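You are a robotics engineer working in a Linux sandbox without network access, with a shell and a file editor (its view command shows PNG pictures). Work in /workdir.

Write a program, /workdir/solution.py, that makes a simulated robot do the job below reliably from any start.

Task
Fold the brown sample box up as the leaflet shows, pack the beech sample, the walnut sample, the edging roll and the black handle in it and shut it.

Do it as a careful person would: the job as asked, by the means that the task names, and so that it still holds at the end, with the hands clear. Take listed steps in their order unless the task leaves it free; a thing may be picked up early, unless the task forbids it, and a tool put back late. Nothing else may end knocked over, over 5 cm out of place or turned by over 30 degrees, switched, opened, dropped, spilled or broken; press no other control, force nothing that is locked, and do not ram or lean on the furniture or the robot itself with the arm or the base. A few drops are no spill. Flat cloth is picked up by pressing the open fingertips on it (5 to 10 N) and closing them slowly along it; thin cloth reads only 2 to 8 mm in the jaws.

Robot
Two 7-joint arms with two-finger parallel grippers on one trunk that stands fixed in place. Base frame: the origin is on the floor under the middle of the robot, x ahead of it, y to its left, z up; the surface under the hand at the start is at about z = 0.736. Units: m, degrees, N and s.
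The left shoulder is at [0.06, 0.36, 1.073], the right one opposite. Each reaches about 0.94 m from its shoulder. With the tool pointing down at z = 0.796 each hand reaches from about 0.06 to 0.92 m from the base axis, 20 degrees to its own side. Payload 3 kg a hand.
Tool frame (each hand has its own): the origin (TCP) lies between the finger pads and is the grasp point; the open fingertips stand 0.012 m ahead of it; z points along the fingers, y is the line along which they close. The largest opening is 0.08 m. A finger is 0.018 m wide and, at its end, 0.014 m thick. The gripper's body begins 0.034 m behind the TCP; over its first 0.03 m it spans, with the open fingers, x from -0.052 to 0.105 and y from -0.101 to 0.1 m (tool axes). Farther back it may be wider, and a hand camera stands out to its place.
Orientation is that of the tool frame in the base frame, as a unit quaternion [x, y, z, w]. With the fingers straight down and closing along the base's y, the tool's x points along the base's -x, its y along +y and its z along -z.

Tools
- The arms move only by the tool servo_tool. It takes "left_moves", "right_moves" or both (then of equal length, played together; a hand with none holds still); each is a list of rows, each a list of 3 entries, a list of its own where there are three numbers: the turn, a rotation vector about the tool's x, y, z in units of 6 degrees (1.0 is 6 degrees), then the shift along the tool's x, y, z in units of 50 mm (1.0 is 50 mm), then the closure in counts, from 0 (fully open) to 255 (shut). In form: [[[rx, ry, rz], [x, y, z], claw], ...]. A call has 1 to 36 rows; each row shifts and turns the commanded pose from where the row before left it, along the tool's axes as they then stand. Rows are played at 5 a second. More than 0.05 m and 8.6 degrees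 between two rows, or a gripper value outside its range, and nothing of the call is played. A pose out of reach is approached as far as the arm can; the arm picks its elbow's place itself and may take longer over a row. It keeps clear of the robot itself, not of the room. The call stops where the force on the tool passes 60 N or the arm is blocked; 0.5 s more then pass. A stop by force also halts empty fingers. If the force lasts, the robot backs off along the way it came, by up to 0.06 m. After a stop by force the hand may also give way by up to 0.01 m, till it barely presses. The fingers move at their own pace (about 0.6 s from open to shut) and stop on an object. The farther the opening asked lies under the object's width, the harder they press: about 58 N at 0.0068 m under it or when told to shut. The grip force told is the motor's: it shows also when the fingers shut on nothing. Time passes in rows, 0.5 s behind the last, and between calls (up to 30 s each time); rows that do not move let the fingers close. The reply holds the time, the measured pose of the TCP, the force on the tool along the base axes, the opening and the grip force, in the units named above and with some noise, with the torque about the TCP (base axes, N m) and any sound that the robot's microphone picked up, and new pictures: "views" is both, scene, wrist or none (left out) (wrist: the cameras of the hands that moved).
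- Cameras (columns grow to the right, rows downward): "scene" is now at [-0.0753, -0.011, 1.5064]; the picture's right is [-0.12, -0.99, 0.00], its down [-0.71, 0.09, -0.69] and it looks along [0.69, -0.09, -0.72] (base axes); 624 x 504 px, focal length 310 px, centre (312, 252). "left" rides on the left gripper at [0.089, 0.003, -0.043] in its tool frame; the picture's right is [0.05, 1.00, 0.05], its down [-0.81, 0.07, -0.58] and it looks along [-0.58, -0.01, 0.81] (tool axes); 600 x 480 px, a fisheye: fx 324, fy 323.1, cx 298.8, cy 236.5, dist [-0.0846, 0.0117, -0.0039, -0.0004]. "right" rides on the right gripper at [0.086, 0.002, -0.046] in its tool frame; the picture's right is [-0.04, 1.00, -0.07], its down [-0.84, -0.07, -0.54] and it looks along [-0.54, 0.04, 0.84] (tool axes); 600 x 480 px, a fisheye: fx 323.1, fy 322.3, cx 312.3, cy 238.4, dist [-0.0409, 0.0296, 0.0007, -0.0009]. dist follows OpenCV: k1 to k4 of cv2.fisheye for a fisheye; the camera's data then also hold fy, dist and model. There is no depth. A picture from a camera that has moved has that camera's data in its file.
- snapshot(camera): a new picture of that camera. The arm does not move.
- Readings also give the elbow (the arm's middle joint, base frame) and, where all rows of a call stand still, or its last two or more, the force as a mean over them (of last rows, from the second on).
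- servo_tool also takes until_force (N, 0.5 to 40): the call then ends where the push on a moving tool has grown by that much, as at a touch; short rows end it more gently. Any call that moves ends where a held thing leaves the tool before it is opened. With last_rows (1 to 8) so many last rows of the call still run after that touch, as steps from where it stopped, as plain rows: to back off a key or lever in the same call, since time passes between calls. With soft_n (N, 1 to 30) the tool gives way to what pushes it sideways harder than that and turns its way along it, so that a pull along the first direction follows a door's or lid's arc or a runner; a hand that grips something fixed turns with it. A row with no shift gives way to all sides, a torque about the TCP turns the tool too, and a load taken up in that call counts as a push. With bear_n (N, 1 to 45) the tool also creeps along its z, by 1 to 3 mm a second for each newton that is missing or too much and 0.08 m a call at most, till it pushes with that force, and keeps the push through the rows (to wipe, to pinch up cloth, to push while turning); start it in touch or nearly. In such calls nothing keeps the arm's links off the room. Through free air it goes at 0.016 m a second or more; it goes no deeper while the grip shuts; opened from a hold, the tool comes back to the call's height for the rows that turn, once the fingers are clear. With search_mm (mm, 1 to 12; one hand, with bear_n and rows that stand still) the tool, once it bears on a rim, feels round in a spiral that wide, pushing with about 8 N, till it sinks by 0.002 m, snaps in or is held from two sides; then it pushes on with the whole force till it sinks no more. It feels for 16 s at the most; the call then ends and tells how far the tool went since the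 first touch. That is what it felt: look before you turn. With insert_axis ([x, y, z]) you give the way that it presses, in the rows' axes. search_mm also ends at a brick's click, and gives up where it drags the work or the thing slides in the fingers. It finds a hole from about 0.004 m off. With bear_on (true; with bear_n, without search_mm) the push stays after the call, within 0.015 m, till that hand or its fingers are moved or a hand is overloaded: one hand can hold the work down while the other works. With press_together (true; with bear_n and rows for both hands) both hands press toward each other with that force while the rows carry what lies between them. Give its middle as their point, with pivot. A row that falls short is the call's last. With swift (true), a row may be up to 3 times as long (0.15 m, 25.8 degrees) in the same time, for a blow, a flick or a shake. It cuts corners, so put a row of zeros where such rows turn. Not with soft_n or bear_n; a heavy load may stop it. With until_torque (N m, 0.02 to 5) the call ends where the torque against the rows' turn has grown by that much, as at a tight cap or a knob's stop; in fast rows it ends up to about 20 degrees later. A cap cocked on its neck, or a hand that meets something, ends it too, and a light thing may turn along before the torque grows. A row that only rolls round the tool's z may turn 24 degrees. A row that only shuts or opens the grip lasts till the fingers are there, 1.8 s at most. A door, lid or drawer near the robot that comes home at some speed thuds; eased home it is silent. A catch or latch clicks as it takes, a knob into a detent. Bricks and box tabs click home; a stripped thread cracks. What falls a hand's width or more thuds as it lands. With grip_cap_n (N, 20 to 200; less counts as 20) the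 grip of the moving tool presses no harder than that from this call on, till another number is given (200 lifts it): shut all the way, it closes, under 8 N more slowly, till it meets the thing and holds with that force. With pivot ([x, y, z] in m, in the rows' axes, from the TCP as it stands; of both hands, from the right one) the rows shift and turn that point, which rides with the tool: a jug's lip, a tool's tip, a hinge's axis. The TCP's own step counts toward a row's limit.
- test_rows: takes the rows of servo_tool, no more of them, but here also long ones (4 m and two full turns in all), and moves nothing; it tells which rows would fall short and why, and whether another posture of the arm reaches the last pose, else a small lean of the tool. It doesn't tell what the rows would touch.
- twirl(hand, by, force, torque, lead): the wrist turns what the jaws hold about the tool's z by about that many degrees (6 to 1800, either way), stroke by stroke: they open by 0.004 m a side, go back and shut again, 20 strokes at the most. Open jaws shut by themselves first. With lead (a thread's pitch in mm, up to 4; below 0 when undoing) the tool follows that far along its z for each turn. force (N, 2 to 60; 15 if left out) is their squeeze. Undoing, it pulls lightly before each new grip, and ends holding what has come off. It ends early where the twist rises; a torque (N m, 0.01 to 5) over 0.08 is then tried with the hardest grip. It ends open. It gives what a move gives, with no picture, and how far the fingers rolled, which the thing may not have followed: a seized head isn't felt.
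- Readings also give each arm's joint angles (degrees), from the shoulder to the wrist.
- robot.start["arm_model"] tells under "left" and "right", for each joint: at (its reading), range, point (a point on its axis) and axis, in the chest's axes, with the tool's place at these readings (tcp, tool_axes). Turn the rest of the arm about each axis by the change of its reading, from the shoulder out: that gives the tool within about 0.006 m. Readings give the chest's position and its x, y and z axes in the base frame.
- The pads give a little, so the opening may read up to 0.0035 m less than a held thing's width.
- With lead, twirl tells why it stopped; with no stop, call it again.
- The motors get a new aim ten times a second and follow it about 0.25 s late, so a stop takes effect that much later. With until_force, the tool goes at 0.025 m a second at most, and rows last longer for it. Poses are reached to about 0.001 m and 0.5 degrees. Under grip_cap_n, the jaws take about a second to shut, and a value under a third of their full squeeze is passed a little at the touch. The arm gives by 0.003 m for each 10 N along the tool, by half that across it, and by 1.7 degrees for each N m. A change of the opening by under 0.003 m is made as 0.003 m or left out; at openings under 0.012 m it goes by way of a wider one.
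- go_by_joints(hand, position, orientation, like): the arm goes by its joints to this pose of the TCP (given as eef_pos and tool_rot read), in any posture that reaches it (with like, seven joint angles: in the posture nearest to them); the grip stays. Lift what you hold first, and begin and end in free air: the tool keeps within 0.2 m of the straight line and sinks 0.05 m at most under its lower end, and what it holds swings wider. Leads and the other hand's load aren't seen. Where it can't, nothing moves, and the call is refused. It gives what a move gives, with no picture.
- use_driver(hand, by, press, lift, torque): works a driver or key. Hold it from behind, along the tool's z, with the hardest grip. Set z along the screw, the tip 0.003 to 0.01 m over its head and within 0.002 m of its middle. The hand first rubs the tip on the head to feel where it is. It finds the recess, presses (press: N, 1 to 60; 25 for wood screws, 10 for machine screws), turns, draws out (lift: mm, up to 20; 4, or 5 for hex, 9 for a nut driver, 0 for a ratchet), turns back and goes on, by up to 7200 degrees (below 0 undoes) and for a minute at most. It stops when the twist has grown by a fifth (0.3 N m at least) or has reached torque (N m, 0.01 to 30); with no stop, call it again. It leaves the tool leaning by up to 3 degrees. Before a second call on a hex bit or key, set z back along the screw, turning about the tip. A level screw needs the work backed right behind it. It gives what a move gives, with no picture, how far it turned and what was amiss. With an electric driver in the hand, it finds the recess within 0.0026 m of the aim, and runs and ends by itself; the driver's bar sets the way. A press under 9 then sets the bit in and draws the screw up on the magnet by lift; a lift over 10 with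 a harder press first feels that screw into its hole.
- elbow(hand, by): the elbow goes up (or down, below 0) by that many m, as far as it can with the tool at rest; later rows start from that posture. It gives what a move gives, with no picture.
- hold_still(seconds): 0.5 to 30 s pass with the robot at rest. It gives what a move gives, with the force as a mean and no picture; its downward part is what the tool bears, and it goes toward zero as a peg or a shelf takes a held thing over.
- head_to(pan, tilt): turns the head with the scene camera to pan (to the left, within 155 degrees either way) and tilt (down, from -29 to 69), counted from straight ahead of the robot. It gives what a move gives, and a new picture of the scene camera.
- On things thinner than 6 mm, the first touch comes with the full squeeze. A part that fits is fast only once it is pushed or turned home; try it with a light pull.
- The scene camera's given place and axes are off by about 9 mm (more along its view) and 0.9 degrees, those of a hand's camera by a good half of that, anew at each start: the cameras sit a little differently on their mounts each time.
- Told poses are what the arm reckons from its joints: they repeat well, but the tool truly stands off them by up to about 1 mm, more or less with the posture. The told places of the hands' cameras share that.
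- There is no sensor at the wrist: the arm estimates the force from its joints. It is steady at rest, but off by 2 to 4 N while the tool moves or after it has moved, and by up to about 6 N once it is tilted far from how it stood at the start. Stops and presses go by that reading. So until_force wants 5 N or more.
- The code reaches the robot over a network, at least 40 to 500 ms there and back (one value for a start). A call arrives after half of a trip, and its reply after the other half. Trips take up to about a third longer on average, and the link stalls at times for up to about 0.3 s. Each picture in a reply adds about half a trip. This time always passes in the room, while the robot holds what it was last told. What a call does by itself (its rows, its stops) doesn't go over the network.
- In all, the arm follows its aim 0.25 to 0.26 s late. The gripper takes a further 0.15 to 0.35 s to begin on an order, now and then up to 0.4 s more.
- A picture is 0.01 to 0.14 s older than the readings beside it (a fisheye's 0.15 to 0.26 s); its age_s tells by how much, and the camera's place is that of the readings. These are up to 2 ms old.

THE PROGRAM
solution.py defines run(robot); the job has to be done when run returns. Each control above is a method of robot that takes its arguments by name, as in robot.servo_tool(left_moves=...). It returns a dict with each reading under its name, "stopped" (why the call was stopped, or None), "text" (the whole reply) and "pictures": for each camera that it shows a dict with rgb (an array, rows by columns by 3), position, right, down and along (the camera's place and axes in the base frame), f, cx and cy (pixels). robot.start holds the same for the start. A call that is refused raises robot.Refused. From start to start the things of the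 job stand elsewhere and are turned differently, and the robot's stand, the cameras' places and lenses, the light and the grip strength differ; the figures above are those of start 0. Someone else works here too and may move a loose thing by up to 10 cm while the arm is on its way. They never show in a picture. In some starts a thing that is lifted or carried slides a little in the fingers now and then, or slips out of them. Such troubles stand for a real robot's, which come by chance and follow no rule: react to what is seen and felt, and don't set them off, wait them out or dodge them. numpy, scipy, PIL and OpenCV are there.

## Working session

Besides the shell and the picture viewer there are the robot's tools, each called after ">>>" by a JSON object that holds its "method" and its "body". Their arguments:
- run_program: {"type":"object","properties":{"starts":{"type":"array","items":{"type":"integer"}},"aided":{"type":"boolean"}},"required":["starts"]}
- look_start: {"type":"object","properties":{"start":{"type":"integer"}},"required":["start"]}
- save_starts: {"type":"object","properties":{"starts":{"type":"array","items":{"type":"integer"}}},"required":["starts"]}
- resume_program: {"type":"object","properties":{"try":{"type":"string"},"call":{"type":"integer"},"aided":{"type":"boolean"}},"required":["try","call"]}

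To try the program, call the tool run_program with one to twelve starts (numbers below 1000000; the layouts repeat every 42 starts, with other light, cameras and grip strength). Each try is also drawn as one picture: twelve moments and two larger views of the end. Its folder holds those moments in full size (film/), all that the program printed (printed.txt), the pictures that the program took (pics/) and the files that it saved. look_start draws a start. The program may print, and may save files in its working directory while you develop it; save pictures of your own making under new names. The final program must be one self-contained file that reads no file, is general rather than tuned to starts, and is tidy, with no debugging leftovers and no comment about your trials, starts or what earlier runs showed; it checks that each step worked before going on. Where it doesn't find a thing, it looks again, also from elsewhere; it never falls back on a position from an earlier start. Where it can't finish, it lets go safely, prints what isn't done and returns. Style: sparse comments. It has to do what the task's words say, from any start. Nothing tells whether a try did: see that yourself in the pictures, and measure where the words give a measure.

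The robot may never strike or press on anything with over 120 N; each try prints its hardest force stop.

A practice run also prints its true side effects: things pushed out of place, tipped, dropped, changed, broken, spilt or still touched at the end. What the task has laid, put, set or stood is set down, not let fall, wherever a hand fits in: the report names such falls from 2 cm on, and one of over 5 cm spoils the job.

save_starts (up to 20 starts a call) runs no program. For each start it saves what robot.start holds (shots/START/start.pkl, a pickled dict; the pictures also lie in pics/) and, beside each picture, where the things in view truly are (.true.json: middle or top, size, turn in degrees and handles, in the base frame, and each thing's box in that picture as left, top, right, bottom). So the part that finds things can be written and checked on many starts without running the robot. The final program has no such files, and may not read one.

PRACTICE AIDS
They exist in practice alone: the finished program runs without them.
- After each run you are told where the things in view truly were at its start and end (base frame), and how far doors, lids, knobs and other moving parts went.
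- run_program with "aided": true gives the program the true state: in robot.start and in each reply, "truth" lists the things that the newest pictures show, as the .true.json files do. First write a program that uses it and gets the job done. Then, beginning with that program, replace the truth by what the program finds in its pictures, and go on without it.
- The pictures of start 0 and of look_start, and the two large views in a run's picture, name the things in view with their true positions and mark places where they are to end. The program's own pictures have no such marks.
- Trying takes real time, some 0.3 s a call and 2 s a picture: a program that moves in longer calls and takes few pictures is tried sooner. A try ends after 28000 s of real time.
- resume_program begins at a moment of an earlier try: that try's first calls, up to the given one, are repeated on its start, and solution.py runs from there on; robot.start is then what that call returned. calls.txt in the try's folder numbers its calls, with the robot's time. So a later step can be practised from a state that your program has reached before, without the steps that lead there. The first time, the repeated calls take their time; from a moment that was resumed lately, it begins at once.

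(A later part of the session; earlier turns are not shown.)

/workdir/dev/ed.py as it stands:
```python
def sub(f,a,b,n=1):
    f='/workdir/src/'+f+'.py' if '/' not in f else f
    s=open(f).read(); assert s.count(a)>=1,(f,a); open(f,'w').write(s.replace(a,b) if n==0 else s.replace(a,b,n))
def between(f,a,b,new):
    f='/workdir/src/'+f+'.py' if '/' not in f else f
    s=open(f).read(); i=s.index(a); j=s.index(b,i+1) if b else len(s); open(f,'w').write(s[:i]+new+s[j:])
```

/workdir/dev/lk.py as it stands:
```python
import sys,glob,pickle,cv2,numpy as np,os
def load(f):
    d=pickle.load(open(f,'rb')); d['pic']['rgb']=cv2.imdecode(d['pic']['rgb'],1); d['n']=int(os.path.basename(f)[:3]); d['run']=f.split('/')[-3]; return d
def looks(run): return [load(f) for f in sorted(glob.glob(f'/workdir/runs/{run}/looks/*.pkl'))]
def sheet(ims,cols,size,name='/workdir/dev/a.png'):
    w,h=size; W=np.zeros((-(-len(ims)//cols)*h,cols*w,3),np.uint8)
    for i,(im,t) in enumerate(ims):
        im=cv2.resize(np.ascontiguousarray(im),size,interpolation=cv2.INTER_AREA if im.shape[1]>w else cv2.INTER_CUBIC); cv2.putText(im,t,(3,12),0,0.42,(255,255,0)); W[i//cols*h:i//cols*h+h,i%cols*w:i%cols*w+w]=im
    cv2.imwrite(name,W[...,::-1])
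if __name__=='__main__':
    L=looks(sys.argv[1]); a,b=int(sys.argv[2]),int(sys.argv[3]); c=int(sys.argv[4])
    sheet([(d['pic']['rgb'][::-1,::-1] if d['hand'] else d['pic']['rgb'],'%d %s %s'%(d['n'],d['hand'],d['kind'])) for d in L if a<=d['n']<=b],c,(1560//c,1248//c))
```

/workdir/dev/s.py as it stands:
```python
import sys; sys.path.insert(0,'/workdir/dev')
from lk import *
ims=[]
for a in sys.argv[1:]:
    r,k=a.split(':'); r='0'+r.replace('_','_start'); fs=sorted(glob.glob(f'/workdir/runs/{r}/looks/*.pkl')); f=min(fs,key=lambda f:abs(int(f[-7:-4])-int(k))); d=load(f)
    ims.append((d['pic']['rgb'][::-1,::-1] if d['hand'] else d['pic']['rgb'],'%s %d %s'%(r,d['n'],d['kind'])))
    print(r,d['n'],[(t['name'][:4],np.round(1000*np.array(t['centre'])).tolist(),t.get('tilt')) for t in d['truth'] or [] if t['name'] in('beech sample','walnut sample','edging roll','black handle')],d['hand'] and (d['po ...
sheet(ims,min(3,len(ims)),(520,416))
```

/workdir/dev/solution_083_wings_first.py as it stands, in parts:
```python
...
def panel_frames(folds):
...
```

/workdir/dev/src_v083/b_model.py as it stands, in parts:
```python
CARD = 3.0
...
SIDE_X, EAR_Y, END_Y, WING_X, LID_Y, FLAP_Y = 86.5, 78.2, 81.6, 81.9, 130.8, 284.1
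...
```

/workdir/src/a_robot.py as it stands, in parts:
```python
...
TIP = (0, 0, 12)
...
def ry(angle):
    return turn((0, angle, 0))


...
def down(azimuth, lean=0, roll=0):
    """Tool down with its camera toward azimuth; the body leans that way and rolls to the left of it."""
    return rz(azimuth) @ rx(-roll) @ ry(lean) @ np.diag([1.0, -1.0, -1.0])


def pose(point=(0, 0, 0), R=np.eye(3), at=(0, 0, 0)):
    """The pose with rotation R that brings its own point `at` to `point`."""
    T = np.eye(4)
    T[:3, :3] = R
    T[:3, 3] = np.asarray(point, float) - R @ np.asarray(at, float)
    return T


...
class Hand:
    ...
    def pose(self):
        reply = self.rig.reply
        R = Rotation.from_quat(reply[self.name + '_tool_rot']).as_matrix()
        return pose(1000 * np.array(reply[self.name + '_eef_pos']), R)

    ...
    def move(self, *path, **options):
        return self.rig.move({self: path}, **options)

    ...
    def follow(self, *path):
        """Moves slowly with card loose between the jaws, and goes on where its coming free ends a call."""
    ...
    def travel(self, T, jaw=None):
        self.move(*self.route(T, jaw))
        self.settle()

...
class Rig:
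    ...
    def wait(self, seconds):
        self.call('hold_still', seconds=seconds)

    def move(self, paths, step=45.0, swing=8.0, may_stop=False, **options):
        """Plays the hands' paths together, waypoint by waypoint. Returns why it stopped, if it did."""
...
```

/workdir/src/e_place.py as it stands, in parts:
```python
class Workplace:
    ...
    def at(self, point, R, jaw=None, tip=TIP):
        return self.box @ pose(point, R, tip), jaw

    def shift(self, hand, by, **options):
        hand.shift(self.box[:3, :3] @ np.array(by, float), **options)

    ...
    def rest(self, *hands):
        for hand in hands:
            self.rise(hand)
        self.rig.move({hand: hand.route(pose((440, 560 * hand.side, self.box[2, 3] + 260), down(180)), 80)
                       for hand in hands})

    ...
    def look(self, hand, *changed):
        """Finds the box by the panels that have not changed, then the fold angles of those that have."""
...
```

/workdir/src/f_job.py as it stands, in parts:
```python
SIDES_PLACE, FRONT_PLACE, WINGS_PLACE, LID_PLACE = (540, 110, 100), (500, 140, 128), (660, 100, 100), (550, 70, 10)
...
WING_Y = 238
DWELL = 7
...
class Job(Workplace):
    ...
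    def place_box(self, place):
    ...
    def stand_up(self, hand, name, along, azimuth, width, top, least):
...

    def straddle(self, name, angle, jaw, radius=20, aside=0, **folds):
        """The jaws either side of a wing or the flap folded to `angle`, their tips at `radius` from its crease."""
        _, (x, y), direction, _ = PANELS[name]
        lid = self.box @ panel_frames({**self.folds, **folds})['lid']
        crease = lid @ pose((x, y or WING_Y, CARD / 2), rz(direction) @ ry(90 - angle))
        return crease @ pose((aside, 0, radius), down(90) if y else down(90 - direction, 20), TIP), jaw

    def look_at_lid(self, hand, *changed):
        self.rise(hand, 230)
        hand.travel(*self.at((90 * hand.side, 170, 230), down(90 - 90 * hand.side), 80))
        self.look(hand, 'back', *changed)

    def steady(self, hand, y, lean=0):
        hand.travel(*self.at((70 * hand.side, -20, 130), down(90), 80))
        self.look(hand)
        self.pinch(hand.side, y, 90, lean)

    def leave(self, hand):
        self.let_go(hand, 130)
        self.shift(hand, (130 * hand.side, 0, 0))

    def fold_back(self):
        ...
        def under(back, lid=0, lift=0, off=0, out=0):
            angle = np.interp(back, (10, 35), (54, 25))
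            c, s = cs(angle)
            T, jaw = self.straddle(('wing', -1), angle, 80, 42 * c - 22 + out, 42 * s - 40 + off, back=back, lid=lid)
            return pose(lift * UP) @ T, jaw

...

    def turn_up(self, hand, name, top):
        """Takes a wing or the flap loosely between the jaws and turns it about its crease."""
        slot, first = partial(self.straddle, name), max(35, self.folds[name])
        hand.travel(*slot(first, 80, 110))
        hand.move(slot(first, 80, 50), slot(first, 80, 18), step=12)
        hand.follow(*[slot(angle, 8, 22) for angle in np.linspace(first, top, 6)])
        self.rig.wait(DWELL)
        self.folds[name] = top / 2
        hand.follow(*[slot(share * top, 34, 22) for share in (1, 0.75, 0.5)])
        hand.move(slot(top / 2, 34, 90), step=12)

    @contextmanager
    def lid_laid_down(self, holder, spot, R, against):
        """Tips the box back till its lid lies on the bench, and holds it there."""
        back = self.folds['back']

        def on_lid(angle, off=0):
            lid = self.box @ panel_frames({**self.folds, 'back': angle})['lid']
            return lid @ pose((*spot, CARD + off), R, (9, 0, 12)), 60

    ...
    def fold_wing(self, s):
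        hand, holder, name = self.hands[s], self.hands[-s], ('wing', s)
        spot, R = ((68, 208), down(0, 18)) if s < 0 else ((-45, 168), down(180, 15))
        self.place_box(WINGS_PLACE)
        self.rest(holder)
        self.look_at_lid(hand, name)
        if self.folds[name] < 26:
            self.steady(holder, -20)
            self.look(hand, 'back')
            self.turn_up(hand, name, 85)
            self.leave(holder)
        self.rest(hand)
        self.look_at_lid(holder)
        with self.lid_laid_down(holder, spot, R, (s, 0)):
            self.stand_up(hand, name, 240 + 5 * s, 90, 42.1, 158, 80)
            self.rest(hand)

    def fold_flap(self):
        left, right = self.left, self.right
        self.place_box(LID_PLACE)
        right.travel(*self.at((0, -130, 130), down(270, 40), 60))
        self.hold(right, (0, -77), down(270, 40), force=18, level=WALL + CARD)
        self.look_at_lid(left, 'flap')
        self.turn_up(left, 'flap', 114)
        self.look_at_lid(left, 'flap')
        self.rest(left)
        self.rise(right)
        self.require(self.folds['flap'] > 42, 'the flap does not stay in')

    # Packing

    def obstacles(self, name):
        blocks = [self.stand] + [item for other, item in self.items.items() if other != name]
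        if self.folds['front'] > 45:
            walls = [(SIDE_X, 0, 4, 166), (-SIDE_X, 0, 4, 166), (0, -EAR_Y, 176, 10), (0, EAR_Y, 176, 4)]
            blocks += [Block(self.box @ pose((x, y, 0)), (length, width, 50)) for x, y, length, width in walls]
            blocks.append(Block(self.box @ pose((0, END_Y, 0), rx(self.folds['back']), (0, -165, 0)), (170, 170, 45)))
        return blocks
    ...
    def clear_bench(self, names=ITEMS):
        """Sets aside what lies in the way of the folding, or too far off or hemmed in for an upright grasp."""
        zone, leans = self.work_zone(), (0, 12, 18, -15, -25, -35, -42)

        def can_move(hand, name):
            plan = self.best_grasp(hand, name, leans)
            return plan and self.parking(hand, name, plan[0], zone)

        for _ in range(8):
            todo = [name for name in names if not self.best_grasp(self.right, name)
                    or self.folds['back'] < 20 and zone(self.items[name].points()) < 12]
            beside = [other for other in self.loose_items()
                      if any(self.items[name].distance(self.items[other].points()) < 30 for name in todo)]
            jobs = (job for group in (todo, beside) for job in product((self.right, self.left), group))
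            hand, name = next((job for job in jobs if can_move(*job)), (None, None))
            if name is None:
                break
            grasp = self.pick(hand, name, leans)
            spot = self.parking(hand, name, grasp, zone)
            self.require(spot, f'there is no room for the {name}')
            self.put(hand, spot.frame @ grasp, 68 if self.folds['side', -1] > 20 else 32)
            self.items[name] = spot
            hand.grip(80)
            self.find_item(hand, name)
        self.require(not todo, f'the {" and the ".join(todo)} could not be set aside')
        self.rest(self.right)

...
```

```bash
cd /workdir && python3 dev/s.py 96_190:478 96_190:496 96_190:469; sed -n '/^def box_marks/,/^def locate/p' src/c_vision.py
```

```text
096_start190 478 [('beec', [720.0, -185.0, 758.0], 0), ('waln', [630.0, -243.0, 758.0], 0), ('edgi', [784.0, -365.0, 758.0], 0), ('blac', [822.0, -254.0, 755.0], 90)] (array([608., 253., 991.]), 80)
096_start190 496 [('beec', [720.0, -185.0, 758.0], 0), ('waln', [630.0, -243.0, 758.0], 0), ('edgi', [784.0, -365.0, 758.0], 0), ('blac', [822.0, -254.0, 755.0], 90)] (array([607., 253., 990.]), 80)
096_start190 468 [('beec', [720.0, -185.0, 758.0], 0), ('blac', [822.0, -254.0, 755.0], 90)] (array([501.,  61., 891.]), 80)
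def box_marks(folds, eye, names=PANELS, spacing=6):
    """The edges that the box shows to a camera at `eye`, in the box's frame."""
    frames, marks = panel_frames(folds), [np.zeros((0, 7))]
    for name in names:
        T = frames[name]
        inside_seen = apply(inverse(T), eye)[2] > CARD
        if T[2, 2] > (0.7 if isinstance(name, tuple) else 0.3) and inside_seen:
            marks += [moved(T, trace(line, CARD, spacing)) for line in cut_edges(name)]
        elif isinstance(name, tuple):
            cut = moved(T, trace(cut_edges(name)[0], CARD / 2, spacing, True))
            outward, sight = np.cross(cut[:, 3:6], T[:3, 2]), eye - cut[:, :3]
            facing = np.sum(outward * sight, 1) > 0.5 * np.linalg.norm(sight, axis=1)
            marks.append(cut[facing & (np.abs(cut[:, 3:6] @ T[:3, 1]) > 0.8)])
        elif name == 'top' and T[2, 2] < -0.7:
            marks.append(moved(T, trace(ring(-84, 84, -138.6, -129.3)[::-1], 0, spacing)))
        elif name == 'front' and apply(inverse(T), eye)[2] < -60:
            marks.append(moved(T, trace([(-88.3, -128), (-88.3, -80.5), (88.3, -80.5), (88.3, -128)], 0, spacing)))
        elif name == 'lid' and T[2, 2] < -0.95:
            marks.append(moved(T, trace(ring(-83.4, 83.4, LID_Y - 1.5, FLAP_Y + 1.5)[::-1], 0, spacing)))
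    marks = np.concatenate(marks)
    for name, (_, _, _, outline) in PANELS.items():
        ends, start = apply(inverse(frames[name]), marks[:, :3]), apply(inverse(frames[name]), eye)
        behind = (ends[:, 2] - CARD / 2) * np.sign(start[2]) < -1.2
        hits = start + (ends - start) * (CARD / 2 - start[2]) / (ends[:, 2:] - start[2] + 1e-9)
        within = (hits[:, :2] > np.min(outline, 0) - 3) & (hits[:, :2] < np.max(outline, 0) + 3)
        marks = marks[~(behind & within.all(1))]
    return marks


def agreement(view, marks, blur=1.5):
    """Per mark in sight, from 0 to 1: how well the picture shows it."""
    if not len(marks):
        return np.zeros(0)
    pixels, inward = view.edges(marks[:, :3], marks[:, 3:6])
    return np.tanh(view.response(pixels, inward, marks[:, 6] > 0, blur))[sample(view.clear, pixels) > 0]


def shifted(T, x, y, yaw):
    return pose(T[:3, 3] + (x, y, 0), rz(yaw) @ T[:3, :3])


def sweep(view, marks, T, reach, step, yaws, blur, count=1):
    """Tries the marks at a grid of places round T and gives the best few."""
    offsets = np.arange(-reach, reach + step / 2, step)
    grid = np.stack(np.meshgrid(offsets, offsets, [0], indexing='ij'), -1)
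    scores = []
    for yaw, strip in product(yaws, np.array_split(grid, 1 + len(grid) // 30)):
        placed = moved(shifted(T, 0, 0, yaw), marks)
        pixels, inward = view.edges(strip + placed[:, :3], placed[:, 3:6])
        scores.append(np.tanh(view.response(pixels, inward, placed[:, 6] > 0, blur)).mean(-1))
    scores = np.concatenate(scores).reshape(-1, len(grid), len(grid))
    peaks = np.argwhere(scores == maximum_filter(scores, 3))
    peaks = sorted(peaks, key=lambda peak: -scores[tuple(peak)])[:count]
    return [shifted(T, offsets[i], offsets[j], yaws[k]) for k, i, j in peaks]


def snap_to_edges(view, marks, reach):
    """Looks for each mark's edge within `reach` pixels; gives the function that measures the misfit."""
    pixels, inward = view.edges(marks[:, :3], marks[:, 3:6])
    offsets = np.arange(-reach, reach + 0.1, 0.25)
    probes = pixels[:, None] + offsets[:, None] * inward[:, None]
    along = (inward[:, ::-1] * (1, -1))[:, None]
    profiles = np.mean([view.response(probes + k * along, inward[:, None], marks[:, 6:] > 0, 1.0)
                        for k in (-3, 0, 3)], axis=0)
    best = profiles.argmax(1)
    weights = np.tanh(profiles.max(1)) ** 2 * (best > 0) * (best < len(offsets) - 1) * sample(view.clear, pixels)
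    targets = probes[np.arange(len(best)), best]
    return lambda points: weights * np.sum((view.project(points) - targets) * inward, axis=1)


def fit(views, marks, T, reaches=(6, 3)):
    for reach in reaches:
        misfits = [snap_to_edges(view, moved(T, marks), reach) for view in views]

        def residuals(change):
            points = apply(shifted(T, *change), marks[:, :3])
            return np.concatenate([misfit(points) for misfit in misfits] + [0.1 * change])

        T = shifted(T, *least_squares(residuals, np.zeros(3), loss='cauchy', f_scale=reach / 3).x)
    return T


def locate(view, marks, T, reach, step, yaws, blur, trust=0.0):
```

View /workdir/dev/a.png

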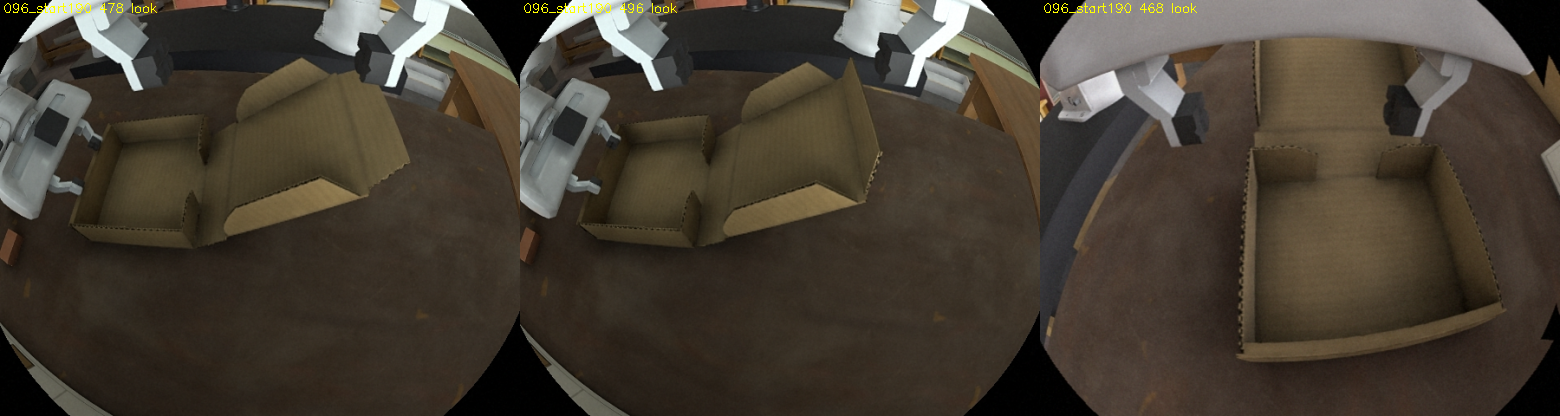

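```bash
cd /workdir && python3 - <<'E'
import sys; sys.path.insert(0,'dev')
from ed import *
between('f_job',"    def fold_flap(","    # Packing",
'''    def fold_flap(self):
        left, right = self.left, self.right
        self.place_box(LID_PLACE)
        right.travel(*self.at((0, 70, 170), down(270), 80))
        self.look(right, 'back')
        with self.lid_laid_down(right, (0, 175), down(270, 10), (0, 1)):
            self.stand_up(left, 'flap', 0, 180, 41.9, 102, 40)
            self.shift(left, (0, 60, 20))
            self.rest(left)

''')
between('f_job',"    def straddle(","    def look_at_lid(",
'''    def straddle(self, s, angle, jaw, radius, aside=0, **folds):
        """The jaws either side of a wing folded to `angle`, their tips at `radius` from its crease."""
        lid = self.box @ panel_frames({**self.folds, **folds})['lid']
        crease = lid @ pose((s * WING_X, WING_Y, CARD / 2), ry(s * (90 - angle)))
        return crease @ pose((s * aside, 0, radius), down(90, 20), TIP), jaw

''')
sub('f_job',"self.straddle(('wing', -1), angle","self.straddle(-1, angle")
between('f_job',"    def turn_up(","    @contextmanager",
'''    def raise_wing(self, s):
        """Takes a wing loosely between the jaws and turns it up, so that a finger will fit under it."""
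        hand, holder, slot = self.hands[s], self.hands[-s], partial(self.straddle, s)
        self.steady(holder, -20)
        self.look(hand, 'back')
        hand.travel(*slot(35, 80, 110))
        hand.move(slot(35, 80, 50), slot(35, 80, 18), step=12)
        hand.follow(*[slot(angle, 8, 22) for angle in range(35, 86, 10)])
        self.rig.wait(DWELL)
        self.folds['wing', s] = 40
        hand.follow(*[slot(angle, 34, 22) for angle in (85, 65, 45)])
        hand.move(slot(45, 34, 90), step=12)
        self.leave(holder)

''')
between('f_job',"            self.steady(holder, -20)\n            self.look(hand, 'back')\n            self.turn_up","        self.rest(hand)\n        self.look_at_lid(holder)","            self.raise_wing(s)\n")
sub('f_job',"self.folds['back'] < 20","self.folds['flap'] < 20",0)
E
grep -n "WING_Y" src/f_job.py; dev/build "RETRY=False"
```

```text
8:WING_Y = 238
154:        middle = self.hinge(name, {'side': along / 5, 'wing': WING_Y}.get(name[0], along), azimuth)
316:        crease = lid @ pose((s * WING_X, WING_Y, CARD / 2), ry(s * (90 - angle)))
469:                  apply(stops[4], [(-163, WING_Y - 12, 0), (-163, WING_Y + 36, 0), (0, WING_Y, 0)])]
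```

>>> {"method": "resume_program", "body": {"try": "095_start190", "call": 454, "aided": true}}

```text
start 190: the program ran to its end; ended at 1142 s after 177 calls; force stops 0; side effects: none; picture: runs/097_start190/film.png
truly, at the start (base frame, m): brown sample box middle [0.682, 0.057, 0.75], turned 9.0 degrees; beech sample middle [0.715, -0.166, 0.758], turned -117.0 degrees; brown sample box inside top [0.682, 0.059, 0.752], turned 9.0 degrees; walnut sample middle [0.63, -0.243, 0.758], turned -172.0 degrees; edging roll middle [0.784, -0.365, 0.758], turned 155.0 degrees; black handle middle [0.822, -0.254, 0.755], turned 66.0 degrees; brown sample box left side middle [0.572, 0.039, 0.75], turned to 0.0 degrees (shut 90.0, open 0.0); brown sample box left back ear middle [0.556, 0.144, 0.75], turned to 0.0 degrees (shut 90.0, open 0.0); brown sample box left front ear middle [0.589, -0.067, 0.75], turned to -0.0 degrees (shut 90.0, open 0.0); brown sample box left lid wing middle [0.549, 0.249, 0.75], turned to 0.0 degrees (shut 90.0, open 0.0); aerial coupler middle [0.516, -0.613, 0.767], turned -92.0 degrees; brown sample box back wall middle [0.665, 0.162, 0.75], turned to -0.0 degrees (shut 90.0, open 0.0); brown sample box inner wall middle [0.707, -0.103, 0.75], turned to 0.0 degrees (shut 90.0, open 0.0); brown sample box wall top middle [0.703, -0.075, 0.75], turned to -0.0 degrees (shut 90.0, open 0.0); brown sample box front wall middle [0.699, -0.048, 0.75], turned to -0.0 degrees (shut 90.0, open 0.0); large grommet cover middle [0.586, -0.627, 0.766], turned -92.0 degrees
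truly, at the end (base frame, m): aerial coupler middle [0.516, -0.613, 0.767], turned -92.0 degrees; large grommet cover middle [0.586, -0.627, 0.766], turned -92.0 degrees; large grommet middle [0.671, -0.631, 0.763], turned -92.0 degrees
truly, parts that move: brown sample box left side turns from 90 (shut) to 0 (open) degrees: 0 at the start, 0 to 91.4 on the way, 90.8 at the end; brown sample box left back ear turns from 90 (shut) to 0 (open) degrees: 0 at the start, 0 to 90.3 on the way, 89.5 at the end; brown sample box left front ear turns from 90 (shut) to 0 (open) degrees: -0 at the start, -0 to -0 on the way, -0 at the end; brown sample box left lid wing turns from 90 (shut) to 0 (open) degrees: 0 at the start, 0 to 90.7 on the way, 90.6 at the end; brown sample box back wall turns from 90 (shut) to 0 (open) degrees: -0 at the start, -0 to 90.5 on the way, 87.4 at the end; brown sample box inner wall turns from 90 (shut) to 0 (open) degrees: 0 at the start, 0 to 87.6 on the way, 87.6 at the end; brown sample box wall top turns from 90 (shut) to 0 (open) degrees: -0 at the start, -0 to 91.6 on the way, 91.6 at the end; brown sample box front wall turns from 90 (shut) to 0 (open) degrees: -0 at the start, -0 to 89.4 on the way, 89.4 at the end
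```

```bash
cd /workdir && grep -v 'held thing' runs/097_start190/log.txt; dev/t 97_190 466 505 150 | grep -v '^[0-9]* [a-z_]*$' | grep -v '_* t[0-9]*$'; tail -42 runs/097_start190/trace.txt | sed 's/ servo t[0-9]*//' | grep -v '^[0-9]* [a-z_]*$' | grep -v '_* t[0-9]*$' | cut -c1-150
```

```text
resumed /workdir/runs/095_start190/ck_11.pkl
12 g the lid flap c501 t936
13 e beech sample c527 t974
14  walnut sample c551 t1006
15 he edging roll c575 t1041
16 e black handle c599 t1074 stand(4, 584)
17 utting the box c631 t1141 shut True 180
real 287
469 travel r:e -1.1 -0.4 -0.4
472 travel box 2 -0 1 y0 t0 r:e -1.3 0.2 1.0
473 settle go_by t880 r:e 0.3 -0.1 0.6
477 touch r:e -0.1 -0.4 3.0 r:F -3 -2 4
478 hold r:e 0.7 0.1 13.6 r:F -9 -6 21
479 hold r:e 3.2 1.1 18.3 r:F -4 -5 27
483 lever l:e 0.4 -0.5 2.5 l:F 1 -0 4
484 lever l:e -0.2 -0.7 0.8 l:F 0 -0 0
485 lever l:e 0.2 2.1 0.3 l:F -1 6 2
486 lever l:e 0.1 4.1 0.4 l:F -1 11 2
487 lever flap=45 l:e 0.3 2.8 2.4
488 lever flap=22 l:e -0.1 -0.7 0.0 l:F -0 -0 -1
489 fold_over flap=91 l:e 0.4 1.1 0.4
490 fold_over flap=103
492 fold_over flap=60 l:e 0.5 -0.6 -0.2
498 lid_laid_down r:e -0.1 -1.3 0.7 r:F -0 -0 -2
505 view hold_ t945 r:e 0.1 0.3 -0.1
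590 release box -2 0 1 y0 t0 r:e 0.0 -0.5 -1.1
591 release r:F 0 1 -2
601 settle go_by t1079 r:e 0.1 -0.2 0.2
603 touch r:e 0.2 -0.3 2.9 r:F -0 0 5
604 hold r:e 0.2 -0.3 6.7 r:F -3 -0 15
605 hold r:e 1.0 -0.2 5.1 r:F 2 2 12
607 shut back=88 lid=5
608 shut back=90 lid=29 l:F 0 1 4
609 shut lid=48 l:e 0.6 1.1 0.2
611 shut flap=57 box 1 -1 1 y0 t0 r:e -0.4 -0.9 -0.0 r:F 1 -0 -2
613 shut lid=64 box 1 -6 1 y-1 t0 l:e 0.4 -0.3 0.4
616 shut lid=72
617 shut lid=75
618 shut lid=79 flap=100 l:e 0.3 0.9 0.4
619 shut lid=82 flap=93
623 shut l:e -0.1 -0.3 -0.6
625 rest l:F 1 -1 -2
```

```bash
cd /workdir && python3 - <<'E'
import sys; sys.path.insert(0,'dev')
from ed import *
sub('f_job',"[(-163, WING_Y - 12, 0), (-163, WING_Y + 36, 0), (0, WING_Y, 0)]","[(-205, WING_Y - 15, 0), (-205, WING_Y + 45, 0), (0, WING_Y, 0)]")
E
dev/build "RETRY=True"; cat dev/p
```

```text
#!/usr/bin/env python3
import sys,glob,re,os
for r in sorted(glob.glob('/workdir/runs/*'),key=lambda r:[int(x) for x in re.findall(r'\d+',r)])[-int((sys.argv+[1])[1]):]:
    f=r+'/log.txt' if os.path.exists(r+'/log.txt') else r+'/printed.txt'; out='== '+os.path.basename(r)+': '
    for l in open(f):
        m=re.match(r'(\d+) .* (c\d+) t\d+(.*)',l)
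        out+=('[%s %s%s] '%m.groups() if m else '\n'+l.rstrip()+' ')
    print(out)
```

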